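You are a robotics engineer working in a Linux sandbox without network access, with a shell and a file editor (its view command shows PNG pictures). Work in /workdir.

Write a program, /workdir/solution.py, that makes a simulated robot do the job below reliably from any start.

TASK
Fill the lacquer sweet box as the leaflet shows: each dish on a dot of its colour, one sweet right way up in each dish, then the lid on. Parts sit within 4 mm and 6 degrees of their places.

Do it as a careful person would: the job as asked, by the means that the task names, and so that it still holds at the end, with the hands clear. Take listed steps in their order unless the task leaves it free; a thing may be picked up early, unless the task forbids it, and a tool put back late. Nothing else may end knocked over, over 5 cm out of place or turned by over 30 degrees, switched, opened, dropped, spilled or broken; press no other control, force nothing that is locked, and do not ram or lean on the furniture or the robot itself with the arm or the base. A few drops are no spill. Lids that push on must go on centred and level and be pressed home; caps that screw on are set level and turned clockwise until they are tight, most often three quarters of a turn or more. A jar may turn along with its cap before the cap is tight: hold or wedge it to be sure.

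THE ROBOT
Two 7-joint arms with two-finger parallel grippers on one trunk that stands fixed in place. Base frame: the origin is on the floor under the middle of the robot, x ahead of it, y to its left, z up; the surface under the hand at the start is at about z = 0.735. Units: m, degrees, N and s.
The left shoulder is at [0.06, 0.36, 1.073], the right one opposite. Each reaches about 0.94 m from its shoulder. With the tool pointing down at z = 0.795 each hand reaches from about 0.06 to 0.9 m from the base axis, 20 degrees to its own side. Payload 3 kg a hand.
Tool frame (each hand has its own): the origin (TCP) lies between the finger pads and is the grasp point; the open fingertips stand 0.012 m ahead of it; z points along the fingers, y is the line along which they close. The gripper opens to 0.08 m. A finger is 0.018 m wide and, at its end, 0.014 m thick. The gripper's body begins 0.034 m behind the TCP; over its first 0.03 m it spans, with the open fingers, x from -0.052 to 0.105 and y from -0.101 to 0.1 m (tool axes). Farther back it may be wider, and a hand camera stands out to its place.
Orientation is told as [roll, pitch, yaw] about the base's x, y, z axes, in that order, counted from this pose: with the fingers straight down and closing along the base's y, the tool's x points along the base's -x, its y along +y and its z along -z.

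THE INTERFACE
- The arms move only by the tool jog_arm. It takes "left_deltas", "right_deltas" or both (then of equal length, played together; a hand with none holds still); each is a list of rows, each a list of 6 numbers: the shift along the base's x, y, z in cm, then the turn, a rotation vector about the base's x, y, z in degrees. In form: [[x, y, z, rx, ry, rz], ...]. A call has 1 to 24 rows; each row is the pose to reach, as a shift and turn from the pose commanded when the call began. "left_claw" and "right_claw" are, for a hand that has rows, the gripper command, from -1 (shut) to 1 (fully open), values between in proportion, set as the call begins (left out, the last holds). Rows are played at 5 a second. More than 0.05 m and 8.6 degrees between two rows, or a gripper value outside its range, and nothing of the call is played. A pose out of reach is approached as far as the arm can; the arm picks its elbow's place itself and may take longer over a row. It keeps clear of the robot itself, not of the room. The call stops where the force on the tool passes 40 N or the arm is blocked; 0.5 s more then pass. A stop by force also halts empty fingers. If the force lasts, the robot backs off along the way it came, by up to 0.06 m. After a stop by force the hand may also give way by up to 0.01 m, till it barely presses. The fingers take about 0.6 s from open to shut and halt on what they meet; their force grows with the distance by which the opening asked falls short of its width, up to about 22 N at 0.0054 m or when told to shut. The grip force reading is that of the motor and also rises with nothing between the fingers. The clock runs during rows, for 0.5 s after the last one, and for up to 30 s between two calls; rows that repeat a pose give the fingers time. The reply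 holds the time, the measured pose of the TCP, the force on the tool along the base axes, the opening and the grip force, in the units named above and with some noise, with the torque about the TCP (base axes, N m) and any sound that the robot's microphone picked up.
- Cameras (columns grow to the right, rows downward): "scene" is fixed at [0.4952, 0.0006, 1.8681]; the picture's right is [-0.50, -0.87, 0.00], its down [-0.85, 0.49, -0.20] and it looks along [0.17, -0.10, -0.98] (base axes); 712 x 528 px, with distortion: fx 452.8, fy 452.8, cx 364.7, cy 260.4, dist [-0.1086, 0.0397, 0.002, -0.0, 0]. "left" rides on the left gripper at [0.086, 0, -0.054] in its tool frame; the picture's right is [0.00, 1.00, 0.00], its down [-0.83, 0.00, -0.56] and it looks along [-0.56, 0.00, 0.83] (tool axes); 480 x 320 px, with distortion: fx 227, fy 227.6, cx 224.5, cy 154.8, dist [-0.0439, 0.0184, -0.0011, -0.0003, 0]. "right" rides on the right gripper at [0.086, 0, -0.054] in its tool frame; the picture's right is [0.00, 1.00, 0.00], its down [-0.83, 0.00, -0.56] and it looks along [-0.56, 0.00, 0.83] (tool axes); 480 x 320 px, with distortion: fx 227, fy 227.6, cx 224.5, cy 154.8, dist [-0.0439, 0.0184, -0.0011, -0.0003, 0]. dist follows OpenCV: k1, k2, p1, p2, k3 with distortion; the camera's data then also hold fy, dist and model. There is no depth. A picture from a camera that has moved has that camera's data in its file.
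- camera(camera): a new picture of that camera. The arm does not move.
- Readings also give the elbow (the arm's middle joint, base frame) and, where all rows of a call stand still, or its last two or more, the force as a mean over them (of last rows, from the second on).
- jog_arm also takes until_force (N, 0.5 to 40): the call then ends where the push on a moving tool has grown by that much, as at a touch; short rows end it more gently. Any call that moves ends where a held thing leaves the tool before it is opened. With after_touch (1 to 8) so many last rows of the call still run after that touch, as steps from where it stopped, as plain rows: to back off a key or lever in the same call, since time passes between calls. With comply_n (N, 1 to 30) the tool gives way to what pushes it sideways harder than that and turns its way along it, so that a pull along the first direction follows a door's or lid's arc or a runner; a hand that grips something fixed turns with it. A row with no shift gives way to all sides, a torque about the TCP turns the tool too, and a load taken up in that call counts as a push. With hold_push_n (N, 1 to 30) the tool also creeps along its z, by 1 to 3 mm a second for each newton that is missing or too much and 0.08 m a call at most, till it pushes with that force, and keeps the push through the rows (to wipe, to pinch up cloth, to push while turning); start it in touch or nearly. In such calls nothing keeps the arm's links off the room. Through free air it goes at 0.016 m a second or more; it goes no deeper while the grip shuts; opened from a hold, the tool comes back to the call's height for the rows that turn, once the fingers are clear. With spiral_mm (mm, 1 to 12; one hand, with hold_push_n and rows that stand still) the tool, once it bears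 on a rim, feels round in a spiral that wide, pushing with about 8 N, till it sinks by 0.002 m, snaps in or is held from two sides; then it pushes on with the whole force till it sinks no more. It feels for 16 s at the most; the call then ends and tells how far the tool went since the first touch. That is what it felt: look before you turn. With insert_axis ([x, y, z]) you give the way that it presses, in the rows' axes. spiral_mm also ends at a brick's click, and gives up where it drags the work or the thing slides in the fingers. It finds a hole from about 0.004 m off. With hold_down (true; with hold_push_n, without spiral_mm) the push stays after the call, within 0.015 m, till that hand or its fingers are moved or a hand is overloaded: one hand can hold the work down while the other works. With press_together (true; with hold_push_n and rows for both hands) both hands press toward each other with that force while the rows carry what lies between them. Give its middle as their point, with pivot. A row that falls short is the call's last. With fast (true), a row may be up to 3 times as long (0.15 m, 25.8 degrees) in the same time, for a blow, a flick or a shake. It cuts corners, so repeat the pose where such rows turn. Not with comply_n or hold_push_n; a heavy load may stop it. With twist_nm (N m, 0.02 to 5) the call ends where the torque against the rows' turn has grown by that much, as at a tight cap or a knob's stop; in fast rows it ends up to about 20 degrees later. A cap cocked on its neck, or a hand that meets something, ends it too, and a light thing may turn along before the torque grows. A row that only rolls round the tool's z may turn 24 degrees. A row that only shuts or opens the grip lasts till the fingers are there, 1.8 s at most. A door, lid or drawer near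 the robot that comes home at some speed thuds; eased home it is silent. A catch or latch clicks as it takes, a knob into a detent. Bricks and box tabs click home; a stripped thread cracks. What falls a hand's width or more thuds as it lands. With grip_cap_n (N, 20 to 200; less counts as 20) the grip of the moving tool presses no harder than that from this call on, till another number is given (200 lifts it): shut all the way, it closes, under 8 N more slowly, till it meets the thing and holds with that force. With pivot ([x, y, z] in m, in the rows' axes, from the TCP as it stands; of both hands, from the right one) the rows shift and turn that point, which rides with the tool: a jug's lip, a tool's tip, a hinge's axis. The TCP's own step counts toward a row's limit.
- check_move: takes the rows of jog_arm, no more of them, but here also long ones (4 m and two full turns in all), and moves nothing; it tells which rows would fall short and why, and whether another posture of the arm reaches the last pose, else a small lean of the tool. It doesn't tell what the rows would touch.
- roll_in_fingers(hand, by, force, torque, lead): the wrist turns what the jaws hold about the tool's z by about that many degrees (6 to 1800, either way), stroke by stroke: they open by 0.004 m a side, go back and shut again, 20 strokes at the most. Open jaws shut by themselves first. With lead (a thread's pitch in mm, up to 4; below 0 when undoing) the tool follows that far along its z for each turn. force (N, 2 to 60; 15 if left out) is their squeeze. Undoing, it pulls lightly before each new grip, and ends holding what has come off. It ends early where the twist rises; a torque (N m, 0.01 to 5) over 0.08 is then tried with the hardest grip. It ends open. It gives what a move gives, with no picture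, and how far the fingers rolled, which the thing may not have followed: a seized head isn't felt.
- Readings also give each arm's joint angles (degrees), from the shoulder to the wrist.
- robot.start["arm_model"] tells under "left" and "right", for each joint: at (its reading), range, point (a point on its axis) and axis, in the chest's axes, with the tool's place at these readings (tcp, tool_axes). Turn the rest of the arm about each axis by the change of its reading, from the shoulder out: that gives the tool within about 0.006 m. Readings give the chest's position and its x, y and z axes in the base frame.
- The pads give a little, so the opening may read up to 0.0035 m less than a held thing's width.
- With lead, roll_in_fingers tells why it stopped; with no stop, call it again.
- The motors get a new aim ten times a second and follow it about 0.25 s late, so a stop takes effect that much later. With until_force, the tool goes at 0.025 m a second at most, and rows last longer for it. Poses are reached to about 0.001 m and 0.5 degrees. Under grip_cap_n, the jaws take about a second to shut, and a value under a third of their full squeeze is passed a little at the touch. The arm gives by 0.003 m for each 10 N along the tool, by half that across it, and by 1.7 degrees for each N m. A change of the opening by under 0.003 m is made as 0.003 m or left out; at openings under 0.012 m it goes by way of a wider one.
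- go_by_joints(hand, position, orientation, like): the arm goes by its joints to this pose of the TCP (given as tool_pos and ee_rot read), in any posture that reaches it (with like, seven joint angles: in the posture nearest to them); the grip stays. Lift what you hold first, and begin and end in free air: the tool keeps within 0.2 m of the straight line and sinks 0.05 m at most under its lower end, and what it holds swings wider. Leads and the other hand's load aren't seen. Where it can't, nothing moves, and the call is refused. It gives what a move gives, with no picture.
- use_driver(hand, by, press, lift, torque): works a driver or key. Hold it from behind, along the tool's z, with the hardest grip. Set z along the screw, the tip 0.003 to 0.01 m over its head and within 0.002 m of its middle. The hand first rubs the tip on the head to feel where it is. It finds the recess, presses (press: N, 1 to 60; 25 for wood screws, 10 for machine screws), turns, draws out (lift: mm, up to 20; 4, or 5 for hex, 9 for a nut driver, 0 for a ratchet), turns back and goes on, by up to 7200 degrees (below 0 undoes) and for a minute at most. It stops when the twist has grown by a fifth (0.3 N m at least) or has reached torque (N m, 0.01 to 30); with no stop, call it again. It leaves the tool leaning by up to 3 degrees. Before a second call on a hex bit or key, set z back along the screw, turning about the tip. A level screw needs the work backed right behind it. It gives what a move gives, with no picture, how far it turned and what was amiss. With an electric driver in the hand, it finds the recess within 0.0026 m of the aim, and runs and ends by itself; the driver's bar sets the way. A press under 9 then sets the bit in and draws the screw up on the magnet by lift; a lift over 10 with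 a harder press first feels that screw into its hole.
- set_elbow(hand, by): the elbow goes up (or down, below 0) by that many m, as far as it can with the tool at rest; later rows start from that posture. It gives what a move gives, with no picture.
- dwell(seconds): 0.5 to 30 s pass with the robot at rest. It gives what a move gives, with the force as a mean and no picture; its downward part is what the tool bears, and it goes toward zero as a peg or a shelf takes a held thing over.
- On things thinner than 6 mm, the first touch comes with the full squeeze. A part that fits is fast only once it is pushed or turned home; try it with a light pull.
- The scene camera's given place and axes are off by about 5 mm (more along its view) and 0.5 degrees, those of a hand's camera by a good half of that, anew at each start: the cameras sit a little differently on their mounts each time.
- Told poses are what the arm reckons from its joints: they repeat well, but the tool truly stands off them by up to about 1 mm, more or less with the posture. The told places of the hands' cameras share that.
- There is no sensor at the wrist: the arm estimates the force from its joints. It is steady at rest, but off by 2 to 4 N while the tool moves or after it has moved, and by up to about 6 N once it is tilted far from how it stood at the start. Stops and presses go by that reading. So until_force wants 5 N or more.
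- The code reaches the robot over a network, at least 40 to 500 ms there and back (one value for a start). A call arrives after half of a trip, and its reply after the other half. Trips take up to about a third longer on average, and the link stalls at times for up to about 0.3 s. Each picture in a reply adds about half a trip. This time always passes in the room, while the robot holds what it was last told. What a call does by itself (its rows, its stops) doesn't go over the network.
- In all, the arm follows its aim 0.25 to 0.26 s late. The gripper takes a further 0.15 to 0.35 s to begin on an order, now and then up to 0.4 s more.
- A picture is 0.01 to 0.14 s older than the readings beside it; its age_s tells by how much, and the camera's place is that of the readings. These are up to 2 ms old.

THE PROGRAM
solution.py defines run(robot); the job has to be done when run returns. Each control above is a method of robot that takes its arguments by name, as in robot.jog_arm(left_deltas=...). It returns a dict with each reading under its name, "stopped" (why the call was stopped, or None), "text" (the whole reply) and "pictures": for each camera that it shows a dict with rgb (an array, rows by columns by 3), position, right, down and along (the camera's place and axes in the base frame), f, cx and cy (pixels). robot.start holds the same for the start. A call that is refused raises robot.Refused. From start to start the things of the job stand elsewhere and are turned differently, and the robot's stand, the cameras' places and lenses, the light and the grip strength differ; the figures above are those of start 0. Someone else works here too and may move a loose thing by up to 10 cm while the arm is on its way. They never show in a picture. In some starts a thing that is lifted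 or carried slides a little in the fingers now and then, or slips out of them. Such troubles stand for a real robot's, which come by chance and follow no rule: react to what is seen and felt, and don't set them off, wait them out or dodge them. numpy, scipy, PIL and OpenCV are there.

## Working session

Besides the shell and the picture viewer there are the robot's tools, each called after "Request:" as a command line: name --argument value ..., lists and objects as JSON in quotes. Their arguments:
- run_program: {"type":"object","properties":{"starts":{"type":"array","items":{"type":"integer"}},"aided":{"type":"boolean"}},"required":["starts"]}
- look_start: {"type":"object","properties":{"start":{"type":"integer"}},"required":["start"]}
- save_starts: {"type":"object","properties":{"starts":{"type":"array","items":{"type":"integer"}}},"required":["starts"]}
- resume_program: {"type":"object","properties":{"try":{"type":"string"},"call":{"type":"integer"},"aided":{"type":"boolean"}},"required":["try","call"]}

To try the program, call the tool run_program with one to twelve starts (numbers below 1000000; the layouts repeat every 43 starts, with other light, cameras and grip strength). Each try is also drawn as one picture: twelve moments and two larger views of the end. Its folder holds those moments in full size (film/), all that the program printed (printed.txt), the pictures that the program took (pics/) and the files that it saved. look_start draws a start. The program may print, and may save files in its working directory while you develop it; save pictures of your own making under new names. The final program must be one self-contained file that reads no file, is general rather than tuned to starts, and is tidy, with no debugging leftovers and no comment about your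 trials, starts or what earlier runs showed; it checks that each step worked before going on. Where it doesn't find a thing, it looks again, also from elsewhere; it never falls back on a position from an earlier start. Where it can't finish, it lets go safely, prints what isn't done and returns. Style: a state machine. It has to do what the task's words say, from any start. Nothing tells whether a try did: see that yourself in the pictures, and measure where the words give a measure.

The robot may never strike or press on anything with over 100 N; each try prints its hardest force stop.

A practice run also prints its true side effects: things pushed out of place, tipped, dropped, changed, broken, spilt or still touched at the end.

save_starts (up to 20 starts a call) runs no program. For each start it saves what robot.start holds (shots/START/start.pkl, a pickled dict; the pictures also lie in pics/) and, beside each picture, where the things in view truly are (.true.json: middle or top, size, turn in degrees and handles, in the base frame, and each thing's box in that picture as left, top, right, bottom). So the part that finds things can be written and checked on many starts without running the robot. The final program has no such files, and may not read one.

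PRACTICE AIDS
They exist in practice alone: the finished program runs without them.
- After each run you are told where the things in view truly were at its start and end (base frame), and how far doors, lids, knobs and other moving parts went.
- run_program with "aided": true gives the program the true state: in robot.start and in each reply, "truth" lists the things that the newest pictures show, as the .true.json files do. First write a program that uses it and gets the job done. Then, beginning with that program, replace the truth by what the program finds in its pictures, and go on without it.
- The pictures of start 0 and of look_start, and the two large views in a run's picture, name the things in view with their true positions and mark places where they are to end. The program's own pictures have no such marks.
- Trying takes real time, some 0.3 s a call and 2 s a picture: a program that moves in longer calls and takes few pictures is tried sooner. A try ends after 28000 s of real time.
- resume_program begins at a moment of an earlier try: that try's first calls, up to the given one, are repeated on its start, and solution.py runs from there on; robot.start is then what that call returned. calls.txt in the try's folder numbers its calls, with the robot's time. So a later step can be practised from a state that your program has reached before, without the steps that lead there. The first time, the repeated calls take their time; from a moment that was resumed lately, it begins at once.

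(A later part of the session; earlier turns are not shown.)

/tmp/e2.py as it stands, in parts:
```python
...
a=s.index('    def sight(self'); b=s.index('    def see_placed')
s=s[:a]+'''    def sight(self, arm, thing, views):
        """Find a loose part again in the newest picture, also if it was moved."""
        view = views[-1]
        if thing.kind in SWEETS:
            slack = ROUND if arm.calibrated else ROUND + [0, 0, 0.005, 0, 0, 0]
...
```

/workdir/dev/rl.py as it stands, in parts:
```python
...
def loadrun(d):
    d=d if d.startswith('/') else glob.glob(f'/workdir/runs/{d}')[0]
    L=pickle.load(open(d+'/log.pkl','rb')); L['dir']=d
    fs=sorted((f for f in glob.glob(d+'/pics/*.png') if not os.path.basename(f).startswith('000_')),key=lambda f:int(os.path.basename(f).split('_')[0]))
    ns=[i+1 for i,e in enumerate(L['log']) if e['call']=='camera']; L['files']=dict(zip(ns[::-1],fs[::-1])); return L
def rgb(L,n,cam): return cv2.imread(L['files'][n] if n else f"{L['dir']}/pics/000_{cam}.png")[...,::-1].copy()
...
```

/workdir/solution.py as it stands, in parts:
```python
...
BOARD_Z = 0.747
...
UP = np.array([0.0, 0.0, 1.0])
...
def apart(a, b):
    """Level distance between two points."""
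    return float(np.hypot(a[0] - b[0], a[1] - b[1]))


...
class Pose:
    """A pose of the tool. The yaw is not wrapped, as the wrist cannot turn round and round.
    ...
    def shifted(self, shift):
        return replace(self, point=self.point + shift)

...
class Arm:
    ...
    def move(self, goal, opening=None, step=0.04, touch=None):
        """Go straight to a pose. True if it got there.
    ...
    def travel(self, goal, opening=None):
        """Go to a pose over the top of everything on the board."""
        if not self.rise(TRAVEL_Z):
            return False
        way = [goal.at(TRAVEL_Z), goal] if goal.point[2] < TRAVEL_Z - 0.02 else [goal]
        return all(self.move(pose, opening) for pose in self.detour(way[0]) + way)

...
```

```bash
cd /workdir; ls -la dev/*.py | awk '{print $5,$7,$8,$9}'; for f in dev/exp*.py; do echo "##### $f"; cat $f | cut -c1-220; done | head -220
```

```text
1792 27 09:04 dev/b1.py
2685 27 09:06 dev/b2.py
2686 27 09:07 dev/b3.py
2695 27 08:56 dev/base.py
1131 27 14:46 dev/boxerr.py
975 27 14:46 dev/boxerr2.py
3681 27 08:56 dev/c1.py
971 27 12:29 dev/ds.py
1457 27 07:48 dev/e1.py
2404 27 07:50 dev/e2.py
2568 27 07:53 dev/e3.py
2721 27 08:37 dev/e4.py
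2565 27 08:45 dev/e5.py
1220 27 10:15 dev/endcheck.py
1283 27 10:24 dev/exp1.py
1550 27 12:12 dev/exp2.py
1468 27 13:29 dev/exp3.py
1708 27 13:44 dev/exp4.py
770 27 14:15 dev/exp5.py
2802 27 07:58 dev/geo.py
1052 27 08:54 dev/geo2.py
592 27 10:34 dev/grips.py
780 27 13:27 dev/grips2.py
2028 27 14:43 dev/held1.py
1359 27 09:23 dev/lay.py
6376 27 09:45 dev/old_collect.py
1478 27 12:29 dev/ov.py
369 27 10:31 dev/pics.py
1589 27 14:45 dev/placed1.py
2013 27 14:46 dev/placed2.py
1461 27 09:51 dev/rl.py
830 27 11:27 dev/seats.py
668 27 07:49 dev/sheet.py
4431 27 12:47 dev/shim.py
3352 27 09:27 dev/t1.py
753 27 12:30 dev/t10.py
5154 27 12:31 dev/t11.py
2249 27 09:18 dev/t2.py
1057 27 09:19 dev/t3.py
1149 27 09:23 dev/t4.py
1170 27 10:36 dev/t5.py
1588 27 12:29 dev/t6.py
1712 27 12:25 dev/t7.py
1286 27 12:25 dev/t8.py
573 27 12:27 dev/t9.py
946 27 09:50 dev/t_pos.py
2076 27 12:49 dev/tp.py
1251 27 09:14 dev/tv.py
4182 27 09:06 dev/v1.py
395 27 09:59 dev/x1.py
1522 27 10:22 dev/x2.py
##### dev/exp1.py


def _seat(self):
    arm=self.right; seated=self.carry.place
    arm.travel(seated.shifted(0.053*UP))
    held,goal=self.line_up(); seated=aim(arm.pose,held,goal)
    arm.move(seated.shifted(0.048*UP)); arm.move(seated.shifted(0.016*UP),step=0.006)
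    for i in range(18):
        arm.move(seated.shifted(0.011*UP),step=0.003)
        held,goal=self.line_up(); seated=aim(arm.pose,held,goal)
        p=seated.shifted(0.001*heading(100.0*i))
        arm.move(p.shifted(0.009*UP),step=0.002)
        arm.move(p.shifted(0.002*UP),step=0.0012,touch=6); z1=1000*(arm.pose.point[2]-seated.point[2])
        if z1<4: print('WIG',i,'direct'); continue
        depth,radius,turns=[(0.0012,0.002,3),(0.002,0.0025,3),(0.0008,0.002,3)][i%3]
        share=np.sqrt(np.linspace(0,1,22))
        pts=list(radius*share[:,None]*heading(360*turns*share)-depth*UP)+[-depth*UP]*2
        st=arm.jog([[*(100*q),0,0,0] for q in pts]); z2=1000*(arm.pose.point[2]-seated.point[2]); f=arm.reading('ft_force')
        arm.move(arm.pose.at(seated.point[2]+0.002),step=0.0012,touch=6); z3=1000*(arm.pose.point[2]-seated.point[2])
        print('WIG',i,depth,round(z1,1),round(z2,1),f,round(z3,1),'IN' if z3<4 else '-',(1000*self.box.top[:2]).round(1),round(self.box.yaw,1))
    return None
Job.seat_dish=_seat
##### dev/exp2.py


def _choose(self):
    import sys
    if not hasattr(self,'todo'):
        room=self.room(); self.todo=[]
        for kind,n in (('mooncake',1),('pastry',3),('persimmon',1)):
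            c=[self.plan_direct(t,[0],room) for t in self.loose if t.kind==kind]
            self.todo+=[x for x in c if x][:n]
        self.np=0
    if not self.todo: return None
    self.carry=self.todo.pop(0); return self.approach
def _grasp(self):
    carry=self.carry; arm=self.right; pick=carry.pick; robot=self.robot
    arm.move(pick.shifted(0.025*UP)); arm.move(pick,step=0.004)
    def jog(o=None,n=4,row=(0,)*6,**k):
        if o is not None: k['right_claw']=o/0.04-1
        r=robot.jog_arm(right_deltas=[list(map(float,row))]*n,**k); return r
    def s(r): return f"{1000*r['right_opening']:.1f}/{r['right_finger_force']:.1f}{'!' if r['stopped'] else ''}"
    kind=carry.thing.kind
    if kind=='mooncake': T=[41.3,41,41,40.6,40.6,40.2,40.2,39.8,39.4,38,36]
    elif kind=='persimmon': T=[41.6,41,40.6,40.2,39.8,39.4,39]
    else: T=[[35.0]*8,[41.5]*8,[39.0]*8][self.np]; self.np+=1
    out=[]
    for t in T:
        jog(0.058,2); a=jog(t/1000); b=robot.dwell(seconds=1.0)
        out.append((f'{t}:' if kind!='pastry' else '')+(s(a)+'>' if abs(a['right_opening']-b['right_opening'])>0.0007 else '')+s(b)+('!' if a['stopped'] else ''))
    print('EXP',kind[:4],T[0],' '.join(out))
    jog(0.062,2); arm.rise(TRAVEL_Z)
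    return self.choose
Job.choose=_choose; Job.grasp=_grasp
_sb=Job.setback
Job.setback=lambda self,r,s: (print('setback',r),self.choose)[1]
##### dev/exp3.py
def run(robot):
    readings=dict(robot.start); arm=Arm(robot,'right',readings)
    def jog(o=None,n=4,row=(0,)*6,**k):
        if o is not None: k['right_claw']=o/0.04-1
        r=robot.jog_arm(right_deltas=[list(map(float,row))]*n,**k); readings.update(r); return r
    def s(r): return f"{1000*r['right_opening']:.1f}/{r['right_finger_force']:.1f}{'!' if r['stopped'] else ''}"
    P=[(0.543,-0.117),(0.522,-0.397),(0.485,-0.477)]
    jog(0.062)
    for p,(mode,t) in zip(P,TRIALS):
        pick=Pose(np.array([*p,0.768]),-20 if p[1]<-0.2 else 60); pick=replace(pick,yaw=90.0); arm.travel(pick.shifted(0.04*UP)); out=[]
        for k in range(3):
            if mode=='A':
                arm.move(pick,step=0.006); a=jog(t); b=robot.dwell(seconds=1.0); o=s(a)+'>'+s(b)
            else:
                arm.move(pick.shifted(0.022*UP)); jog(t,5)
                r=robot.jog_arm(right_deltas=[[0,0,-0.2*i,0,0,0] for i in range(1,12)]+[[0,0,-2.2,0,0,0]]); readings.update(r)
                b=robot.dwell(seconds=1.0); o=s(r)+f"(z{1000*(r['right_tool_pos'][2]-0.768):.1f},F{b['right_ft_force'][2]})>"+s(b)
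            r=robot.jog_arm(right_deltas=[[0,0,1,0,0,0],[0,0,2,0,0,0],[0,0,3,0,0,0],[0,0,3,0,0,0]]); readings.update(r); b=robot.dwell(seconds=2.0)
            o+=' up '+s(r)+'>'+s(b); arm.move(pick.shifted(0.001*UP),step=0.006); jog(0.062); out.append(o)
        print(mode,t,' | '.join(out)); arm.rise(TRAVEL_Z)
TRIALS=[('A',0.033),('W',0.040),('A',0.0315)]
##### dev/exp4.py
def run(robot):
    readings=dict(robot.start); arm=Arm(robot,'right',readings)
    def jog(o=None,n=4,row=(0,)*6,**k):
        if o is not None: k['right_claw']=o/0.04-1
        r=robot.jog_arm(right_deltas=[list(map(float,row))]*n,**k); readings.update(r); return r
    def s(r): return f"{1000*r['right_opening']:.1f}/{r['right_finger_force']:.1f}{'!' if r['stopped'] else ''}"
    P=[(0.543,-0.117),(0.522,-0.397),(0.485,-0.477)]
    jog(0.062)
    k0=int(abs(robot.start['pictures']['right']['f'])*1000)%2
    def locate(p):
        T=robot.camera(camera='right')['truth']; T=T['things'] if isinstance(T,dict) else T
        c=[q['centre'] for q in T if q['name']=='white pastry']
        return min(c,key=lambda q:apart(q,p))
    for p,seq in zip(P,TRIALS[3*k0:3*k0+3]):
        pick=Pose(np.array([*p,0.768]),90.0); arm.travel(pick.shifted(0.06*UP)); out=[]
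        for k,yaw in enumerate((90,60,30,0,-30)):
            c=locate(p); p=c[:2]
            if c[2]<0.757: out.append('off'); break
            pick=Pose(np.array([*p,0.768]),float(yaw)); arm.move(pick.shifted(0.04*UP)); arm.move(pick,step=0.008); o=''
            for t in seq:
                if t<0: o+=s(jog(-t,grip_cap_n=20))+'>'
                else: o+=s(jog(t))+'>'
            r=robot.jog_arm(right_deltas=[[0,0,1,0,0,0],[0,0,2,0,0,0],[0,0,3,0,0,0],[0,0,3,0,0,0]]); readings.update(r)
            z=locate(p)[2]
            o+=s(r)+(' HELD' if z>0.775 else ' lost'); arm.move(pick.shifted(0.001*UP),step=0.008); jog(0.062,grip_cap_n=200); arm.move(pick.shifted(0.06*UP)); out.append(o)
        print(seq,' | '.join(out)); arm.rise(TRAVEL_Z)
TRIALS=[(0.042,),(0.047,0.044,0.041),(-0.0405,),(0.0428,),(0.045,0.0418),(0.0435,0.0405)]
##### dev/exp5.py
def run(robot):
    readings=dict(robot.start); arm=Arm.__new__(Arm); arm.robot,arm.name,arm.readings,arm.side=robot,'right',readings,-1; arm.shoulder=np.array([0.06,-0.36,1.073])
    pick=arm.pose
    def T():
        T=robot.camera(camera='right')['truth']; T=T['things'] if isinstance(T,dict) else T
        q=min([q for q in T if 'green' in q['name']],key=lambda q:apart(q['centre'],pick.point)); return q['centre'],q['yaw'],q['tilt']
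    for o in (0.032,0.034,0.035,0.036,0.037,0.038,0.040):
        t=readings['clock']; arm.grip(o); a=arm.reading('opening'); t=readings['clock']-t
        arm.move(pick.shifted(0.02*UP),step=0.02); b=arm.reading('opening'); print(o,a,b,round(t,1),arm.reading('finger_force'),T())
        arm.move(pick,step=0.005); arm.grip(0.02)
```

```bash
cd /workdir; for d in runs/023_* runs/025_*; do echo "== $d"; grep -h -v "^calls" $d/printed.txt 2>/dev/null | cut -c1-420; grep -h EXP $d/out.txt 2>/dev/null | cut -c1-300; done; cd dev; python - <<'EOF'
from rl import *
import re
for p in sorted(glob.glob('/workdir/runs/028_*')):
    L=loadrun(p); prev=None; out=[]
    for i,e in enumerate(L['log']):
        if e['call']=='jog_arm' and 'reply' in e:
            r=e['reply']; c=e['kw'].get('right_claw')
            if c is not None and abs((c+1)*0.04-0.041)<1e-4 and not np.any(e['kw']['right_deltas']):
                m=re.search(r'row (\d)',r['stopped'] or '')
                out.append(f"{r['clock']-prev:.1f}s r{m.group(1) if m else '-'} {1000*r['right_opening']:.1f}/{r['right_finger_force']}")
                if m: ex=r['text']
            prev=r['clock']
    print(os.path.basename(p),' | '.join(out))
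print(ex)
EOF
```

```text
== runs/023_start128
A 0.033 33.0/0.6!>33.2/1.9 up 33.2/1.7>33.2/0.8 | 32.1/2.0!>32.1/2.9 up 32.1/2.7>32.1/2.4 | 33.5/0.1!>33.2/0.3 up 33.0/0.1>33.0/0.0
W 0.04 40.3/1.9(z1.8,F2.8)>40.3/2.4 up 40.0/1.0>40.0/0.9 | 40.2/1.2(z1.0,F2.5)>40.0/1.1 up 40.2/1.5>40.2/0.7 | 40.5/2.8(z1.7,F0.4)>40.5/0.9 up 40.5/0.5>40.5/0.6
A 0.0315 30.9/1.1!>31.5/1.3 up 31.1/0.2>31.1/0.0 | 26.0/14.8!>26.5/14.2 up 31.6/0.1>31.6/0.1 | 31.6/0.8>31.6/0.6 up 31.4/0.1!>31.4/0.1
== runs/023_start171
A 0.033 34.2/6.9>34.2/7.0 up 34.2/6.9>34.2/6.8 | 34.7/6.1>34.7/6.2 up 34.7/5.9>34.7/6.5 | 34.4/6.8>34.4/6.7 up 34.4/6.6>34.4/6.7
W 0.04 40.3/1.7(z1.4,F1.5)>40.2/1.4 up 40.3/1.2>40.3/1.4 | 40.0/0.1(z0.1,F0.3)>40.2/0.8 up 40.2/1.5>40.2/0.2 | 33.9/14.6(z0.4,F0.7)>40.0/1.3 up 40.0/0.6>40.0/1.1
A 0.0315 32.8/7.4>32.6/6.7 up 32.6/6.2>32.6/6.0 | 33.3/6.5>33.3/6.3 up 33.3/7.0>33.3/6.1 | 32.8/6.5>32.8/6.6 up 32.6/5.5>32.6/5.7
== runs/023_start214
A 0.033 34.6/7.2>34.6/7.3 up 34.6/7.0>34.6/7.2 | 34.4/7.2>34.4/7.1 up 34.4/7.5>34.4/6.9 | 33.0/1.1!>33.4/1.3 up 33.4/1.1>33.4/1.1
W 0.04 40.5/0.4(z5.0,F11.4)>40.6/0.6 up 40.3/0.1>40.3/0.1 | 40.2/0.1(z-0.2,F2.6)>40.3/1.2 up 40.3/1.0>40.3/0.5 | 32.0/7.8(z1.8,F2.8)>39.7/1.1 up 39.7/0.9>39.7/0.8
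A 0.0315 30.7/9.4!>30.6/8.1 up 30.6/7.7>30.6/8.3 | 30.6/8.4!>30.4/8.3 up 30.4/8.7>30.4/8.5 | 30.7/7.2!>30.6/6.9 up 32.0/0.1>32.0/0.1
== runs/023_start257
A 0.033 33.0/2.0!>33.3/1.9 up 33.3/1.6>33.3/1.7 | 33.0/1.2!>33.0/1.7 up 33.0/2.2>33.0/2.1 | 33.3/1.4>33.3/1.2 up 33.3/1.3>33.3/1.4
W 0.04 32.6/7.2(z2.8,F3.0)>40.5/1.2 up 40.5/1.2>40.5/1.0 | 39.4/2.1(z1.8,F6.9)>39.4/1.4 up 39.4/1.3>39.4/1.3 | 32.6/7.8(z1.2,F2.3)>40.1/1.3 up 40.1/1.2>40.1/1.1
A 0.0315 32.6/6.5>32.6/6.9 up 32.0/3.9>32.0/3.7 | 32.0/5.8>31.6/1.6 up 31.3/0.5!>31.6/1.1 | 32.0/1.4>32.0/1.0 up 31.6/0.0!>31.6/0.1
== runs/023_start42
A 0.033 35.0/6.1>35.0/6.4 up 35.0/6.8>35.0/6.8 | 34.7/6.8>34.7/6.9 up 34.7/7.0>34.7/7.1 | 34.3/6.9>34.3/7.2 up 34.3/7.2>34.3/6.9
W 0.04 40.3/1.3(z0.1,F-0.2)>40.3/0.6 up 40.3/1.1>40.3/1.1 | 40.3/0.9(z1.5,F0.8)>40.3/0.4 up 40.3/0.7>40.3/1.1 | 39.9/0.0(z0.4,F-0.6)>39.9/0.5 up 39.9/0.4>39.9/0.7
A 0.0315 32.7/7.1>32.7/7.3 up 32.7/6.2>32.7/6.9 | 33.0/6.3>33.0/6.2 up 33.0/5.8>33.0/5.5 | 32.7/7.0>32.7/6.8 up 32.7/6.7>32.7/6.9
== runs/023_start85
A 0.033 33.3/0.1>33.3/0.2 up 33.3/0.0>33.3/0.1 | 32.9/0.1>32.9/0.0 up 32.9/0.1>32.9/0.0 | 32.9/0.0>32.9/0.1 up 32.9/0.0>32.9/0.1
W 0.04 40.7/2.0(z2.2,F0.5)>40.3/1.2 up 40.3/1.0>40.3/1.5 | 39.6/0.1(z-0.6,F-0.4)>40.0/1.4 up 40.0/1.2>40.0/1.6 | 39.6/1.5(z1.1,F1.3)>39.6/1.9 up 39.2/1.6>39.2/1.0
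A 0.0315 32.9/6.2>32.9/6.2 up 32.9/6.1>32.9/6.3 | 32.6/6.8>32.6/6.2 up 32.6/5.8>32.6/6.2 | 31.1/2.4!>27.4/13.5 up 31.1/0.0>31.1/0.0
== runs/025_start128
(0.042,) 40.5/1.3>40.5/0.9 HELD | 41.9/0.5!>41.9/0.6 HELD | 41.9/0.4!>42.0/0.5 HELD | 42.1/0.5>42.1/0.7 HELD | 40.5/1.2>40.5/1.0 HELD
(0.047, 0.044, 0.041) 47.5/0.0>44.5/0.0>40.0/2.0!>40.0/1.6 HELD | 47.0/0.0>44.0/0.2>40.5/1.7!>40.5/1.3 HELD | 47.5/0.2>44.4/0.0>40.5/1.3!>40.5/0.9 HELD | 47.5/0.1>44.5/0.0>33.7/8.7!>41.3/0.1 lost | 46.8/0.0>43.7/0.1>40.9/0.4!>40.9/1.3 HELD
(-0.0405,) 40.0/1.5!>39.9/1.4 HELD | 40.0/1.7!>40.0/1.8 HELD | 40.7/1.1>40.7/1.5 HELD | 33.9/10.0!>40.6/0.0 lost | 40.5/1.0!>40.5/1.5 HELD
== runs/025_start171
(0.042,) 40.8/2.0>40.8/1.1 HELD | 41.9/1.0!>41.9/0.4 HELD | 42.1/0.9!>42.1/0.6 HELD | 42.2/1.1>42.2/0.9 HELD | 40.3/1.6>40.3/1.3 HELD
(0.047, 0.044, 0.041) 47.4/0.0>44.5/0.1>41.0/1.7!>41.0/1.5 HELD | 46.9/0.0>43.8/0.0>41.3/1.4>41.3/1.0 HELD | 47.2/0.1>44.2/0.0>38.6/4.0!>41.4/0.0 lost | 47.5/0.1>43.5/0.0>40.6/0.2!>40.6/0.5 HELD | 46.7/0.0>43.7/0.0>41.0/1.0!>41.0/1.1 HELD
(-0.0405,) 40.5/1.6!>40.5/1.4 HELD | 40.3/1.2!>40.3/1.6 HELD | 40.5/2.0!>40.6/1.7 HELD | 40.3/1.8!>40.2/1.8 HELD | 40.3/1.6!>40.3/1.6 HELD
== runs/025_start214
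(0.042,) 40.5/0.7>40.6/1.4 HELD | 41.8/1.2!>41.8/1.2 HELD | 41.9/0.7!>41.9/1.1 HELD | 41.0/1.2!>41.0/1.2 HELD | 42.1/1.3!>42.1/0.8 HELD
(0.047, 0.044, 0.041) 47.0/0.1>44.2/0.8>39.7/1.9!>39.7/1.6 HELD | 46.6/0.1>43.7/1.1>34.2/12.0!>40.5/0.1 lost | 46.7/0.1>43.7/0.0>41.0/0.3!>41.0/0.7 HELD | 46.9/0.1>43.8/0.0>41.1/0.8!>41.1/1.0 HELD | 47.0/0.1>44.2/0.1>40.0/2.7!>39.8/2.2 HELD
(-0.0405,) 39.7/2.5!>39.7/2.1 HELD | 39.5/1.7!>39.5/1.6 HELD | 38.9/2.6>38.9/2.1 HELD | 39.7/2.3!>39.7/2.4 HELD | 39.4/2.0!>39.4/1.9 HELD
== runs/025_start257
(0.042,) 41.8/0.2>41.8/0.1 lost | 42.2/1.4>42.2/0.4 HELD | 42.2/0.6>42.2/1.0 HELD | 42.5/0.2>41.5/0.1 lost | 41.8/0.9>41.8/0.7 HELD
(0.047, 0.044, 0.041) 46.9/0.1>43.9/0.3>39.4/1.9!>39.4/1.8 HELD | 47.6/0.0>43.9/0.4>40.1/1.6!>40.1/1.0 HELD | 47.3/0.1>44.2/0.1>40.5/1.7!>40.5/1.7 HELD | 47.6/0.0>44.5/0.0>40.8/1.6!>40.8/1.3 HELD | 46.9/0.1>43.9/0.1>40.5/1.8!>40.5/1.5 HELD
(-0.0405,) 40.8/0.8>40.8/1.1 HELD | 40.1/1.7!>40.1/1.8 HELD | 40.8/1.0>40.8/1.5 HELD | 33.7/9.5!>40.5/0.1 lost | 39.4/1.8!>39.1/1.8 HELD
== runs/025_start300
(0.042,) 41.8/0.5!>41.8/0.6 HELD | 41.8/0.2!>41.8/0.9 HELD | 41.8/0.5>41.8/0.6 HELD | 42.2/0.5>42.2/0.7 HELD | 41.8/0.1>41.8/0.0 lost
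(0.047, 0.044, 0.041) 46.8/0.1>44.0/0.0>41.2/0.8>41.2/1.1 HELD | 47.1/0.0>44.3/0.0>38.4/3.9!>41.2/0.0 lost | 46.8/0.1>44.0/0.1>41.2/0.9!>41.2/0.9 HELD | 47.1/0.1>44.0/0.0>32.9/6.1!>41.5/0.1 lost | 46.5/0.1>43.7/0.0>40.6/0.7!>40.6/0.9 HELD
(-0.0405,) 40.3/1.4!>40.3/1.2 HELD | 40.3/1.3!>40.3/1.4 HELD | 40.3/1.3!>40.3/1.6 HELD | 40.3/1.3!>40.3/1.5 HELD | 40.0/1.3!>40.3/1.1 HELD
== runs/025_start343
(0.042,) 41.5/0.4>41.5/0.2 lost | 41.8/0.1!>41.8/0.5 HELD | 42.0/0.9!>42.0/0.1 HELD | 42.3/0.2>42.0/0.0 lost | 40.3/1.6>40.3/1.0 HELD
(0.047, 0.044, 0.041) 47.3/0.2>44.4/0.1>40.6/1.7!>40.6/1.5 HELD | 46.7/0.0>43.8/0.1>40.9/1.7!>40.9/1.4 HELD | 47.0/0.1>44.1/0.1>41.2/0.7>41.2/1.0 HELD | 47.3/0.0>44.1/0.1>39.7/1.7!>39.7/2.0 HELD | 46.7/0.0>43.5/0.1>40.9/0.8!>40.9/1.1 HELD
(-0.0405,) 40.6/1.0!>40.6/1.5 HELD | 40.6/1.5!>40.6/1.0 HELD | 40.6/1.2!>40.6/0.9 HELD | 40.3/1.6!>40.3/1.4 HELD | 40.6/1.1!>40.6/1.2 HELD
== runs/025_start42
(0.042,) 40.3/1.2>40.6/1.2 HELD | 40.6/1.1>40.6/1.9 HELD | 41.9/1.1!>41.9/0.4 HELD | 41.9/0.4!>41.9/0.7 HELD | 42.2/0.8!>42.2/0.9 HELD
(0.047, 0.044, 0.041) 47.2/0.0>44.2/0.1>33.3/8.5!>41.3/0.0 lost | 47.2/0.1>44.2/0.2>39.9/1.6!>39.6/1.1 HELD | 46.5/0.1>43.6/0.4>40.9/1.0!>40.9/1.4 HELD | 46.9/0.0>43.9/0.0>41.3/1.0!>41.3/0.8 HELD | 47.2/0.0>44.2/0.1>33.7/10.1!>40.9/0.0 lost
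(-0.0405,) 40.6/1.4!>40.6/1.4 HELD | 40.9/1.1>40.9/0.8 HELD | 40.6/1.0>40.9/2.0 HELD | 33.0/9.0!>40.3/0.2 lost | 39.6/0.8>39.6/1.5 HELD
== runs/025_start85
(0.042,) 42.2/0.6>42.5/0.1 HELD | 35.9/8.2!>41.4/0.0 lost | 42.2/0.3>42.2/1.0 HELD | 42.2/0.9>41.8/0.8 HELD | 42.2/0.8>42.2/0.6 HELD
(0.047, 0.044, 0.041) 47.4/0.0>44.0/0.2>34.8/9.5!>41.4/0.1 lost | 47.0/0.0>44.0/0.0>40.3/0.7!>40.0/1.3 HELD | 47.0/0.0>44.0/0.0>40.3/1.5!>40.3/1.2 HELD | 47.4/0.0>44.4/0.1>34.8/9.2!>41.1/0.1 lost | 47.4/0.1>44.0/0.1>40.3/2.1!>40.0/1.3 HELD
(-0.0405,) 41.1/1.7>40.7/1.6 HELD | 40.0/1.6!>39.6/1.8 HELD | 40.0/1.3!>40.0/1.3 HELD | 35.2/10.6!>40.7/0.0 lost | 40.3/1.1!>40.3/1.3 HELD
028_start20 1.8s r- 41.3/0.8 | 1.6s r4 39.9/1.6 | 1.5s r4 35.0/9.9 | 1.7s r4 40.9/0.6 | 1.5s r3 39.9/1.5 | 2.1s r- 41.3/0.7
028_start21 1.5s r4 40.9/0.5 | 1.7s r- 41.2/0.6 | 1.2s r4 38.4/3.6 | 1.2s r2 39.7/2.1 | 1.3s r4 40.9/1.7
028_start22 1.9s r- 41.4/0.6 | 1.9s r- 41.4/1.0 | 2.0s r- 41.4/1.1 | 1.6s r4 34.8/11.5 | 1.9s r- 41.1/0.6
028_start23 1.2s r2 33.8/12.0 | 1.4s r4 40.9/1.4 | 1.8s r- 41.0/0.7 | 1.2s r1 39.8/2.3 | 1.2s r4 40.1/1.4
028_start24 1.9s r- 41.3/1.1 | 2.0s r4 35.2/9.7 | 2.0s r4 34.8/8.7 | 2.0s r- 41.2/1.3 | 2.1s r4 35.0/8.7 | 2.4s r4 35.1/9.2 | 2.0s r4 35.1/8.8 | 2.1s r4 41.1/1.4
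028_start26 1.5s r4 41.0/1.5 | 1.6s r- 41.0/1.2 | 1.4s r2 40.3/1.4 | 1.7s r2 41.4/0.2 | 2.5s r- 42.2/0.2 | 2.3s r- 42.2/0.1 | 2.5s r- 42.2/0.1 | 2.3s r- 42.2/0.0 | 2.0s r- 41.0/0.1 | 6.2s r- 41.0/0.0
028_start27 1.4s r3 40.8/0.4 | 1.5s r4 41.1/0.8 | 1.1s r2 33.8/11.1 | 1.4s r4 40.1/2.0
028_start28 2.0s r- 41.2/1.6 | 1.8s r- 41.2/0.9 | 1.3s r3 39.6/2.0 | 1.6s r4 40.8/1.4 | 1.8s r- 41.2/0.7
028_start29 2.1s r- 41.3/0.6 | 1.9s r- 41.3/1.1 | 1.8s r- 41.3/0.9
028_start3 
028_start30 1.7s r4 40.8/1.1 | 1.8s r- 41.3/0.7 | 1.9s r- 41.3/1.1
028_start32 2.1s r4 41.0/1.6 | 1.7s r2 40.2/2.3 | 1.7s r3 35.4/10.0 | 1.8s r2 35.4/10.2 | 1.9s r3 35.4/9.8 | 1.9s r3 35.4/9.8
clock: 786.5
left_tool_pos: [0.4, 0.4905, 0.983]
left_ee_rot: [0.0, 0.3, 0.0]
left_ft_force: [-0.1, 0.1, -0.2]
left_mean force: [-0.04, -0.16, -0.15]
left_ft_torque: [0.04, -0.01, -0.06]
left_opening: 0.0238
left_finger_force: 0.0
left_joint angles: [2.0, -27.0, -24.1, 158.0, -14.6, 48.3, -9.9]
left_elbow: [-0.0149, 0.396, 1.3887]
right_tool_pos: [0.5717, -0.4542, 0.7675]
right_ee_rot: [0.1, 0.0, 30.2]
right_ft_force: [-0.3, -2.2, 0.4]
right_mean force: [-0.21, -2.08, 0.74]
right_ft_torque: [0.32, -0.12, 0.07]
right_opening: 0.0354
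right_finger_force: 9.8
right_joint angles: [5.9, 30.3, -13.8, 130.6, 19.8, 21.0, -54.9]
right_elbow: [0.2901, -0.356, 1.3051]
right joints allow a turn about the tool's z of: [200.0, -210.0]
chest position: [0.0, 0.0001, 1.0731]
chest axes: [[1.0, 0.0, 0.0], [0.0, 1.0, 0.0], [0.0, 0.0, 1.0]]
stopped in row 3 (right hand): the held thing left the tool; the commanded pose is now the measured one
```

```bash
cd /workdir; grep -l EXP runs/*/out.txt runs/*/printed.txt 2>/dev/null | while read f; do echo "== $f"; grep -h EXP $f | cut -c1-330; done
```

```text
== runs/021_start1/out.txt
EXP moon 41.3 41.3:41.7/1.3 41:41.4/2.4 41:41.4/2.5 40.6:41.4/2.4 40.6:41.4/2.3 40.2:41.4/2.8 40.2:41.4/2.1 39.8:41.2/4.1 39.4:41.2/5.0 38:40.9/7.6 36:40.3/11.7
EXP past 35.0 36.7/4.0 36.4/5.1 36.1/4.8 36.7/4.2 36.4/4.3 36.4/4.8 36.4/4.8 36.7/4.2
EXP pers 41.6 41.6:42.3/1.5 41:37.8/15.3!>41.2/0.6! 40.6:40.9/1.1 40.2:40.6/2.2 39.8:40.6/2.0 39.4:40.6/2.4 39:40.0/3.8
== runs/021_start5/out.txt
EXP moon 41.3 41.3:41.6/2.3 41:41.6/3.0 41:39.3/25.7! 40.6:41.4/3.2 40.6:41.4/3.4 40.2:41.4/3.3 40.2:41.4/3.3 39.8:40.9/5.1 39.4:40.9/6.3 38:40.5/8.9 36:39.9/13.7
EXP past 35.0 36.3/5.2 36.7/4.7 36.1/4.9 36.5/3.4 36.7/3.8 36.1/5.4 36.5/4.3 36.1/5.1
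EXP past 41.5 41.4/1.0! 41.8/0.9 37.0/15.5!>42.0/0.9! 40.5/1.1! 41.8/0.8 39.5/3.8!>36.5/14.9! 41.6/0.6! 41.8/0.6
EXP past 39.0 39.5/1.9 39.7/2.2! 39.3/1.6 39.5/1.6! 39.3/2.3 34.4/16.2!>39.1/1.5! 39.5/1.2 33.0/12.3!>39.1/1.3!
EXP pers 41.6 41.6:41.8/0.3 41:41.2/1.5 40.6:40.9/2.1 40.2:40.7/3.1 39.8:40.5/2.8 39.4:40.3/2.5 39:36.7/23.3!>39.3/2.7!
== runs/021_start6/out.txt
EXP moon 41.3 41.3:41.5/1.0 41:40.8/4.8 41:41.5/1.1 40.6:41.1/2.1 40.6:41.1/2.1 40.2:50.0/0.5!>41.1/2.5! 40.2:39.4/18.1! 39.8:41.1/3.0 39.4:40.8/4.1 38:40.1/9.1 36:39.8/12.4
EXP past 35.0 34.3/1.1!>35.7/1.9! 35.4/0.6!>30.9/10.5! 35.4/1.0! 35.0/0.3! 29.9/9.4!>35.4/0.2! 33.7/1.0! 35.0/0.7 33.7/1.1
EXP past 41.5 40.5/1.1! 40.5/0.9! 40.8/1.8! 36.7/9.4!>41.8/1.3! 36.4/9.8!>41.5/1.1! 40.8/0.8! 40.8/1.6! 40.8/1.1!
EXP pers 41.6 41.6:38.4/14.1!>42.2/5.0! 41:41.5/1.6 40.6:41.1/2.2 40.2:40.5/3.5 39.8:37.1/15.2! 39.4:40.1/2.4 39:39.4/3.4
== runs/021_start7/out.txt
EXP moon 41.3 41.3:41.4/1.5 41:40.6/6.6 41:41.3/1.9 40.6:41.1/2.3 40.6:39.0/24.3! 40.2:41.1/3.1 40.2:41.1/3.5 39.8:40.9/4.8! 39.4:40.7/5.8 38:40.1/11.0 36:39.4/18.2
EXP past 35.0 35.3/2.2! 34.4/1.7! 34.3/2.0! 34.5/1.9! 35.3/1.4! 34.7/1.5! 35.0/1.4! 35.3/0.8
EXP past 41.5 41.6/0.9! 40.7/1.6! 40.7/1.7! 40.7/1.1! 40.8/1.2! 40.9/1.3! 40.8/1.1! 40.8/1.4!
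EXP pers 41.6 41.6:41.5/3.8! 41:41.7/3.6 40.6:41.0/5.3 40.2:41.4/3.3 39.8:41.0/4.8 39.4:40.8/5.7 39:40.7/5.5
== runs/021_start9/out.txt
EXP moon 41.3 41.3:41.5/1.6 41:40.5/6.8 41:40.5/8.0 40.6:41.0/3.5 40.6:38.7/30.8 40.2:40.8/4.6 40.2:41.0/3.6 39.8:38.5/33.5! 39.4:40.5/8.2 38:40.0/12.2 36:39.3/20.7
EXP past 35.0 29.0/14.8!>35.7/0.0! 32.8/3.4!>34.3/24.5! 34.5/1.6! 34.8/1.4! 35.0/1.0! 38.7/4.4!>35.2/1.3! 32.5/3.9!>34.8/0.6! 35.2/1.1!
EXP past 41.5 41.5/0.4! 41.5/0.9! 40.5/1.5! 41.5/0.7! 40.0/2.5! 40.8/1.6! 40.5/1.9! 41.8/0.6
EXP past 39.0 39.3/2.0 37.7/3.8! 39.3/2.1 37.5/2.8! 39.3/2.1 37.7/3.2! 39.5/2.3 38.5/3.3!
EXP pers 41.6 41.6:42.0/2.7 41:36.0/18.1!>41.3/0.0! 40.6:40.3/0.4 40.2:40.5/0.0 39.8:39.5/1.0 39.4:38.0/4.1 39:37.7/4.0
```

```bash
cd /workdir; ls runs/021_start9 runs/028_start23; grep -il "broken" -r runs/*/*.txt | head; cat runs/028_start23/printed.txt | tail -3; head -5 runs/028_start23/calls.txt
```

```text
runs/021_start9:
calls.txt
film
film.png
log.pkl
out.txt
pics
printed.txt
solution.py

runs/028_start23:
calls.txt
film
film.png
log.pkl
out.txt
pics
printed.txt
solution.py
calls 456 clock 738.3 cpu 80 174:the dish and the box don't show together; 222:the mooncake part lies otherwise than thought; 284:the pastry part is not in the fingers; 331:the pastry part is not in the fingers; 396:the persimmon part is not in the fingers [] 
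1 3.0 s jog_arm
2 5.6 s jog_arm
3 5.7 s camera
4 8.7 s jog_arm
5 8.8 s camera
```

```bash
cd /workdir; cat > dev/exp6.py <<'EOF'
def run(robot):
    r=robot.check_move(right_deltas=[[0,0,0.1,0,0,0]]); print(r)
    r=robot.camera(camera='right'); print({k:v for k,v in r.items() if k not in('pictures','truth')}); print({k:v for k,v in r['pictures']['right'].items() if k!='rgb'})
    print([t for t in r['truth'] if 'pastry' in t['name']][:1])
    for k in range(3):
        r=robot.jog_arm(right_deltas=[[0,0,0.1*k,0,0,0]],right_claw=0.5); print(r['clock'],r['right_opening'])
    r=robot.jog_arm(right_deltas=[[0,0,0.02,0,0,0]],right_claw=0.0); print(r['clock'],r['right_opening'])
    r=robot.jog_arm(right_deltas=[[0,0,0.0,0,0,0]],right_claw=0.5); print(r['clock'],r['right_opening'])
    try: r=robot.set_elbow(hand='right',by=0.0); print(r['clock'],r['right_opening'])
    except robot.Refused as e: print(e)
    try: r=robot.jog_arm(right_deltas=[[0,0,50.0,0,0,0]]); print(r['clock'],r['right_opening'])
    except robot.Refused as e: print(e, vars(e))
    print([m for m in dir(robot) if not m.startswith('__')])
EOF
cat src/p[1-3].py dev/exp6.py > solution.py
```

```text
(no output)
```

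Request:
run_program --starts '[42]' --aided true

```text
start 42: the program ran to its end; ended at 8 s after 9 calls; force stops 0; side effects: none; picture: runs/029_start42/film.png
truly, at the start (base frame, m): pink fan dish middle [0.756, 0.242, 0.761], turned -90.0 degrees; mooncake middle [0.522, -0.324, 0.759], turned -90.0 degrees; green fan dish middle [0.764, 0.083, 0.761], turned -102.0 degrees; white pastry middle [0.543, -0.117, 0.759], turned -104.0 degrees; pink fan dish middle [0.651, 0.1, 0.761], turned -90.0 degrees; mooncake middle [0.528, -0.568, 0.759], turned 39.0 degrees; green fan dish middle [0.651, 0.242, 0.761], turned -90.0 degrees; white pastry middle [0.522, -0.397, 0.759], turned -90.0 degrees; pink fan dish middle [0.528, 0.269, 0.761], turned 22.0 degrees; mooncake middle [0.463, -0.171, 0.757], turned 167.0 degrees; green fan dish middle [0.546, 0.1, 0.761], turned -90.0 degrees; white pastry middle [0.485, -0.477, 0.759], turned 53.0 degrees; yellow six-sided dish middle [0.536, -0.029, 0.761], turned 122.0 degrees; dried persimmon middle [0.474, -0.238, 0.757], turned 165.0 degrees; lacquer lid middle [0.692, -0.435, 0.768], turned -90.0 degrees; lacquer sweet box middle [0.698, -0.13, 0.77], turned -90.0 degrees
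truly, at the end (base frame, m): pink fan dish middle [0.756, 0.242, 0.761], turned -90.0 degrees; mooncake middle [0.522, -0.324, 0.759], turned -90.0 degrees; green fan dish middle [0.764, 0.083, 0.761], turned -102.0 degrees; white pastry middle [0.543, -0.117, 0.759], turned -104.0 degrees; pink fan dish middle [0.651, 0.1, 0.761], turned -90.0 degrees; mooncake middle [0.528, -0.568, 0.759], turned 39.0 degrees; green fan dish middle [0.651, 0.242, 0.761], turned -90.0 degrees; white pastry middle [0.522, -0.397, 0.759], turned -90.0 degrees; pink fan dish middle [0.528, 0.269, 0.761], turned 22.0 degrees; mooncake middle [0.463, -0.171, 0.757], turned 167.0 degrees; green fan dish middle [0.546, 0.1, 0.761], turned -90.0 degrees; white pastry middle [0.485, -0.477, 0.759], turned 53.0 degrees; yellow six-sided dish middle [0.536, -0.029, 0.761], turned 122.0 degrees; dried persimmon middle [0.474, -0.238, 0.757], turned 165.0 degrees; lacquer lid middle [0.692, -0.435, 0.768], turned -90.0 degrees; lacquer sweet box middle [0.698, -0.13, 0.77], turned -90.0 degrees
tilt': 0, 'foot_top_z': [0.747, 0.772]}, {'name': 'pink fan dish', 'centre': [0.651, 0.1, 0.761], 'size': [0.11, 0.065, 0.028], 'yaw': -90.0, 'tilt': 0, 'foot_top_z': [0.747, 0.775]}, {'name': 'mooncake', 'centre': [0.528, -0.568, 0.759], 'size': [0.042, 0.042, 0.024], 'yaw': 39.0, 'tilt': 0, 'foot_top_z': [0.747, 0.771]}, {'name': 'green fan dish', 'centre': [0.651, 0.242, 0.761], 'size': [0.11, 0.065, 0.028], 'yaw': -90.0, 'tilt': 0, 'foot_top_z': [0.747, 0.775]}, {'name': 'white pastry', 'centre': [0.522, -0.397, 0.759], 'size': [0.045, 0.045, 0.025], 'yaw': -90.0, 'tilt': 0, 'foot_top_z': [0.747, 0.772]}, {'name': 'pink fan dish', 'centre': [0.528, 0.269, 0.761], 'size': [0.11, 0.065, 0.028], 'yaw':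 22.0, 'tilt': 0, 'foot_top_z': [0.747, 0.775]}, {'name': 'mooncake', 'centre': [0.463, -0.171, 0.757], 'size': [0.042, 0.042, 0.024], 'yaw': 167.0, 'tilt': 36, 'foot_top_z': [0.733, 0.781]}, {'name': 'green fan dish', 'centre': [0.546, 0.1, 0.761], 'size': [0.11, 0.065, 0.028], 'yaw': -90.0, 'tilt': 0, 'foot_top_z': [0.747, 0.775]}, {'name': 'white pastry', 'centre': [0.485, -0.477, 0.759], 'size': [0.045, 0.045, 0.025], 'yaw': 53.0, 'tilt': 0, 'foot_top_z': [0.747, 0.772]}, {'name': 'yellow six-sided dish', 'centre': [0.536, -0.029, 0.761], 'size': [0.071, 0.061, 0.028], 'yaw': 122.0, 'tilt': 0, 'foot_top_z': [0.747, 0.775]}, {'name': 'dried persimmon', 'centre': [0.474, -0.238, 0.757], 'size': [0.044, 0.044, 0.021], 'yaw': 165.0, 'tilt': 0, 'foot_top_z': [0.747, 0.768]}, {'name': 'lacquer lid', 'centre': [0.692, -0.435, 0.768], 'size': [0.253, 0.219, 0.043], 'yaw': -90.0, 'tilt': 0, 'foot_top_z': [0.747, 0.79]}, {'name': 'lacquer sweet box', 'centre': [0.698, -0.13, 0.77], 'size': [0.238, 0.206, 0.046], 'yaw': -90.0, 'tilt': 0, 'foot_top_z': [0.747, 0.793]}], 'pictures': {}}
{'stopped': None, 'text': 'taken', 'taken': ''}
{'position': array([ 0.5608, -0.2243,  1.146 ]), 'right': array([-1.2e-03,  1.0e+00,  5.0e-04]), 'down': array([8.261e-01, 7.000e-04, 5.636e-01]), 'along': array([ 0.5636,  0.0011, -0.8261]), 'f': 227.0, 'cx': 224.5, 'cy': 154.8, 'fy': 227.6, 'dist': array([-0.0439,  0.0184, -0.0011, -0.0003,  0.    ]), 'model': 'radial', 'age_s': 0.043}
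[{'name': 'white pastry', 'centre': [0.543, -0.117, 0.759], 'size': [0.045, 0.045, 0.025], 'yaw': -104.0, 'tilt': 0, 'foot_top_z': [0.747, 0.772]}]
2.0 0.0601
3.0 0.0601
4.0 0.0601
5.4 0.0399
6.8 0.0601
7.8 0.0601
row 1 steps farther than a row can; nothing moved {}
['Refused', '_answer', '_n', 'start']
```

```bash
cd /workdir; head -c 700 runs/029_start42/printed.txt; echo; cat runs/029_start42/calls.txt
```

```text
{'stopped': None, 'text': 'every row is in reach', 'every row is in reach': '', 'truth': [{'name': 'pink fan dish', 'centre': [0.756, 0.242, 0.761], 'size': [0.11, 0.065, 0.028], 'yaw': -90.0, 'tilt': 0, 'foot_top_z': [0.747, 0.775]}, {'name': 'mooncake', 'centre': [0.522, -0.324, 0.759], 'size': [0.042, 0.042, 0.024], 'yaw': -90.0, 'tilt': 0, 'foot_top_z': [0.747, 0.771]}, {'name': 'green fan dish', 'centre': [0.764, 0.083, 0.761], 'size': [0.11, 0.065, 0.028], 'yaw': -102.0, 'tilt': 0, 'foot_top_z': [0.747, 0.775]}, {'name': 'white pastry', 'centre': [0.543, -0.117, 0.759], 'size': [0.045, 0.045, 0.025], 'yaw': -104.0, 'tilt': 0, 'foot_top_z': [0.747, 0.772]}, {'name': 'pink fan dish', 'ce
1 0.2 s check_move
2 0.4 s camera
3 2.0 s jog_arm
4 3.0 s jog_arm
5 4.0 s jog_arm
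6 5.4 s jog_arm
7 6.8 s jog_arm
8 7.8 s set_elbow
```

```bash
cd /workdir; cat > dev/exp7.py <<'EOF'
def run(robot):
    import pickle
    readings=dict(robot.start); arm=Arm(robot,'right',readings); out=[]
    def jog(o=None,n=4,row=(0,)*6,**k):
        if o is not None: k['right_claw']=o/0.04-1
        r=robot.jog_arm(right_deltas=[list(map(float,row))]*n,**k); readings.update(r); return r
    def s(r): return f"{1000*r['right_opening']:.1f}/{r['right_finger_force']:.1f}{'!' if r['stopped'] else ''}"
    T=robot.start['truth']
    def lone(q): return min(apart(q['centre'],o['centre']) for o in T if o is not q and 'board' not in o['name'])
    for name,t,dz,yaws in (('mooncake',0.039,0.024,(40,40)),('white pastry',0.041,0.021,(90,45,0,-45)),('dried persimmon',0.038,0.020,(60,0))):
        c=[q for q in T if q['name']==name and q['tilt']==0 and q['foot_top_z'][0]>0.745]
        if not c: continue
        q=max(c,key=lone); p=q['centre'][:2]
        for yaw in yaws:
            pick=Pose(np.array([*p,BOARD_Z+dz]),float(yaw)); arm.travel(pick.shifted(0.04*UP),0.07); arm.move(pick.shifted(0.002*UP),step=0.008)
            r=jog(t,1,(0,0,-0.2,0,0,0)); t0=r['clock']; pics=[]
            for k in range(10):
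                c=robot.camera(camera='right'); pics.append((c['pictures']['right']['rgb'],c['pictures']['right']['age_s']))
            b=robot.dwell(seconds=0.5); readings.update(b); pics.append((robot.camera(camera='right')['pictures']['right']['rgb'],0))
            print(name,yaw,s(r),s(b),round(b['clock']-t0,1)); out.append((name,yaw,r['right_opening'],b['right_opening'],pics))
            jog(0.07); arm.move(pick.shifted(0.04*UP))
    pickle.dump(out,open('series.pkl','wb'))
EOF
cat src/p[1-3].py dev/exp7.py > solution.py
```

```text
(no output)
```

Request:
run_program --starts '[23,66]' --aided true

```text
start 23: the program ran to its end; ended at 97 s after 151 calls; force stops 0; side effects: sb cake7 broken; picture: runs/030_start23/film.png
truly, at the start (base frame, m): pink fan dish middle [0.806, 0.142, 0.761], turned -90.0 degrees; mooncake middle [0.53, -0.36, 0.759], turned 58.0 degrees; green fan dish middle [0.804, -0.012, 0.761], turned 124.0 degrees; white pastry middle [0.572, -0.205, 0.759], turned -90.0 degrees; pink fan dish middle [0.701, 0.0, 0.761], turned -90.0 degrees; mooncake middle [0.526, -0.63, 0.759], turned -108.0 degrees; green fan dish middle [0.701, 0.142, 0.761], turned -90.0 degrees; white pastry middle [0.568, -0.45, 0.759], turned 71.0 degrees; pink fan dish middle [0.588, 0.174, 0.761], turned 26.0 degrees; mooncake middle [0.572, -0.278, 0.759], turned -90.0 degrees; green fan dish middle [0.596, 0.0, 0.761], turned -90.0 degrees; white pastry middle [0.582, -0.711, 0.747], turned 119.0 degrees; yellow six-sided dish middle [0.562, -0.136, 0.761], turned -7.0 degrees; dried persimmon middle [0.599, -0.341, 0.757], turned -103.0 degrees; lacquer lid middle [0.742, -0.535, 0.768], turned -90.0 degrees; sweet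 box board middle [0.69, -0.23, 0.741], turned -90.0 degrees
truly, at the end (base frame, m): pink fan dish middle [0.806, 0.142, 0.761], turned -90.0 degrees; mooncake middle [0.53, -0.36, 0.759], turned 58.0 degrees; green fan dish middle [0.804, -0.012, 0.761], turned 124.0 degrees; white pastry middle [0.572, -0.205, 0.759], turned -90.0 degrees; pink fan dish middle [0.701, 0.0, 0.761], turned -90.0 degrees; mooncake middle [0.526, -0.63, 0.759], turned -108.0 degrees; green fan dish middle [0.701, 0.142, 0.761], turned -90.0 degrees; white pastry middle [0.567, -0.451, 0.759], turned 71.0 degrees; pink fan dish middle [0.588, 0.174, 0.761], turned 26.0 degrees; mooncake middle [0.572, -0.278, 0.759], turned -90.0 degrees; green fan dish middle [0.596, 0.0, 0.761], turned -90.0 degrees; white pastry middle [0.582, -0.711, 0.747], turned 119.0 degrees; yellow six-sided dish middle [0.562, -0.136, 0.761], turned -7.0 degrees; dried persimmon middle [0.6, -0.342, 0.757], turned -108.0 degrees; lacquer lid middle [0.742, -0.535, 0.768], turned -90.0 degrees; sweet box board middle [0.69, -0.23, 0.741], turned -90.0 degrees
mooncake 40 40.0/9.9 40.0/10.2 1.8
mooncake 40 40.0/10.7 40.0/10.3 1.8
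white pastry 90 40.1/2.0! 40.1/2.1 2.1
white pastry 45 40.1/1.4! 40.1/1.3 1.9
white pastry 0 40.3/2.1! 40.1/1.2 1.8
white pastry -45 39.6/2.4! 39.4/1.7 1.9
dried persimmon 60 38.2/0.1! 38.2/0.1 1.8
dried persimmon 0 34.4/5.6! 38.2/0.1 1.8

start 66: the program ran to its end; ended at 131 s after 151 calls; force stops 0; side effects: sb cake7 broken; picture: runs/030_start66/film.png
truly, at the start (base frame, m): pink fan dish middle [0.806, 0.142, 0.761], turned -90.0 degrees; mooncake middle [0.53, -0.36, 0.759], turned 58.0 degrees; green fan dish middle [0.804, -0.012, 0.761], turned 124.0 degrees; white pastry middle [0.572, -0.205, 0.759], turned -90.0 degrees; pink fan dish middle [0.701, 0.0, 0.761], turned -90.0 degrees; mooncake middle [0.526, -0.63, 0.759], turned -108.0 degrees; green fan dish middle [0.701, 0.142, 0.761], turned -90.0 degrees; white pastry middle [0.568, -0.45, 0.759], turned 71.0 degrees; pink fan dish middle [0.588, 0.174, 0.761], turned 26.0 degrees; mooncake middle [0.572, -0.278, 0.759], turned -90.0 degrees; green fan dish middle [0.596, 0.0, 0.761], turned -90.0 degrees; white pastry middle [0.582, -0.711, 0.747], turned 119.0 degrees; yellow six-sided dish middle [0.562, -0.136, 0.761], turned -7.0 degrees; dried persimmon middle [0.599, -0.341, 0.757], turned -103.0 degrees; lacquer lid middle [0.742, -0.535, 0.768], turned -90.0 degrees; sweet box board middle [0.69, -0.23, 0.741], turned -90.0 degrees
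truly, at the end (base frame, m): pink fan dish middle [0.806, 0.142, 0.761], turned -90.0 degrees; mooncake middle [0.53, -0.36, 0.759], turned 58.0 degrees; green fan dish middle [0.804, -0.012, 0.761], turned 124.0 degrees; white pastry middle [0.572, -0.205, 0.759], turned -90.0 degrees; pink fan dish middle [0.701, 0.0, 0.761], turned -90.0 degrees; mooncake middle [0.526, -0.63, 0.759], turned -108.0 degrees; green fan dish middle [0.701, 0.142, 0.761], turned -90.0 degrees; white pastry middle [0.567, -0.448, 0.759], turned 69.0 degrees; pink fan dish middle [0.588, 0.174, 0.761], turned 26.0 degrees; mooncake middle [0.572, -0.278, 0.759], turned -90.0 degrees; green fan dish middle [0.596, 0.0, 0.761], turned -90.0 degrees; white pastry middle [0.582, -0.711, 0.747], turned 119.0 degrees; yellow six-sided dish middle [0.562, -0.136, 0.761], turned -7.0 degrees; dried persimmon middle [0.599, -0.34, 0.757], turned -103.0 degrees; lacquer lid middle [0.742, -0.535, 0.768], turned -90.0 degrees; sweet box board middle [0.69, -0.23, 0.741], turned -90.0 degrees
mooncake 40 40.2/8.5 40.2/8.5 4.7
mooncake 40 40.2/7.7 40.2/7.9 4.6
white pastry 90 34.3/10.7! 41.0/1.0 4.9
white pastry 45 39.7/2.1! 39.4/1.1 4.5
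white pastry 0 40.2/1.6! 40.2/1.5 4.6
white pastry -45 41.0/2.2! 41.3/0.7 4.8
dried persimmon 60 38.6/13.2 39.2/9.7 4.5
dried persimmon 0 38.1/26.0 37.8/0.1 4.6
```

```bash
cd /workdir/dev; cat > series.py <<'EOF'
from rl import *
import re
def gap(rgb):
    g=rgb.astype(float).sum(2); return g
for d in sys.argv[1:]:
    d='/workdir/runs/'+d; S=pickle.load(open(d+'/series.pkl','rb'))
    ims=[np.hstack([p[0][120:260,140:310] for p in s[4][:5]+s[4][-1:]]) for s in S]
    cv2.imwrite('/tmp/a.png',np.vstack(ims)[...,::-1])
EOF
python series.py 030_start23; grep -n "" ../runs/030_start23/calls.txt | sed -n 1,24p | cut -d: -f2 | tr '\n' ';'
```

```text
1 3.1 s jog_arm;2 4.1 s jog_arm;3 5.8 s jog_arm;4 7.1 s jog_arm;5 7.2 s camera;6 7.2 s camera;7 7.3 s camera;8 7.4 s camera;9 7.5 s camera;10 7.5 s camera;11 7.6 s camera;12 7.7 s camera;13 7.8 s camera;14 7.9 s camera;15 8.9 s dwell;16 9.0 s camera;17 10.8 s jog_arm;18 11.7 s jog_arm;19 12.9 s jog_arm;20 13.9 s jog_arm;21 14.8 s jog_arm;22 16.6 s jog_arm;23 17.9 s jog_arm;24 17.9 s camera;
```

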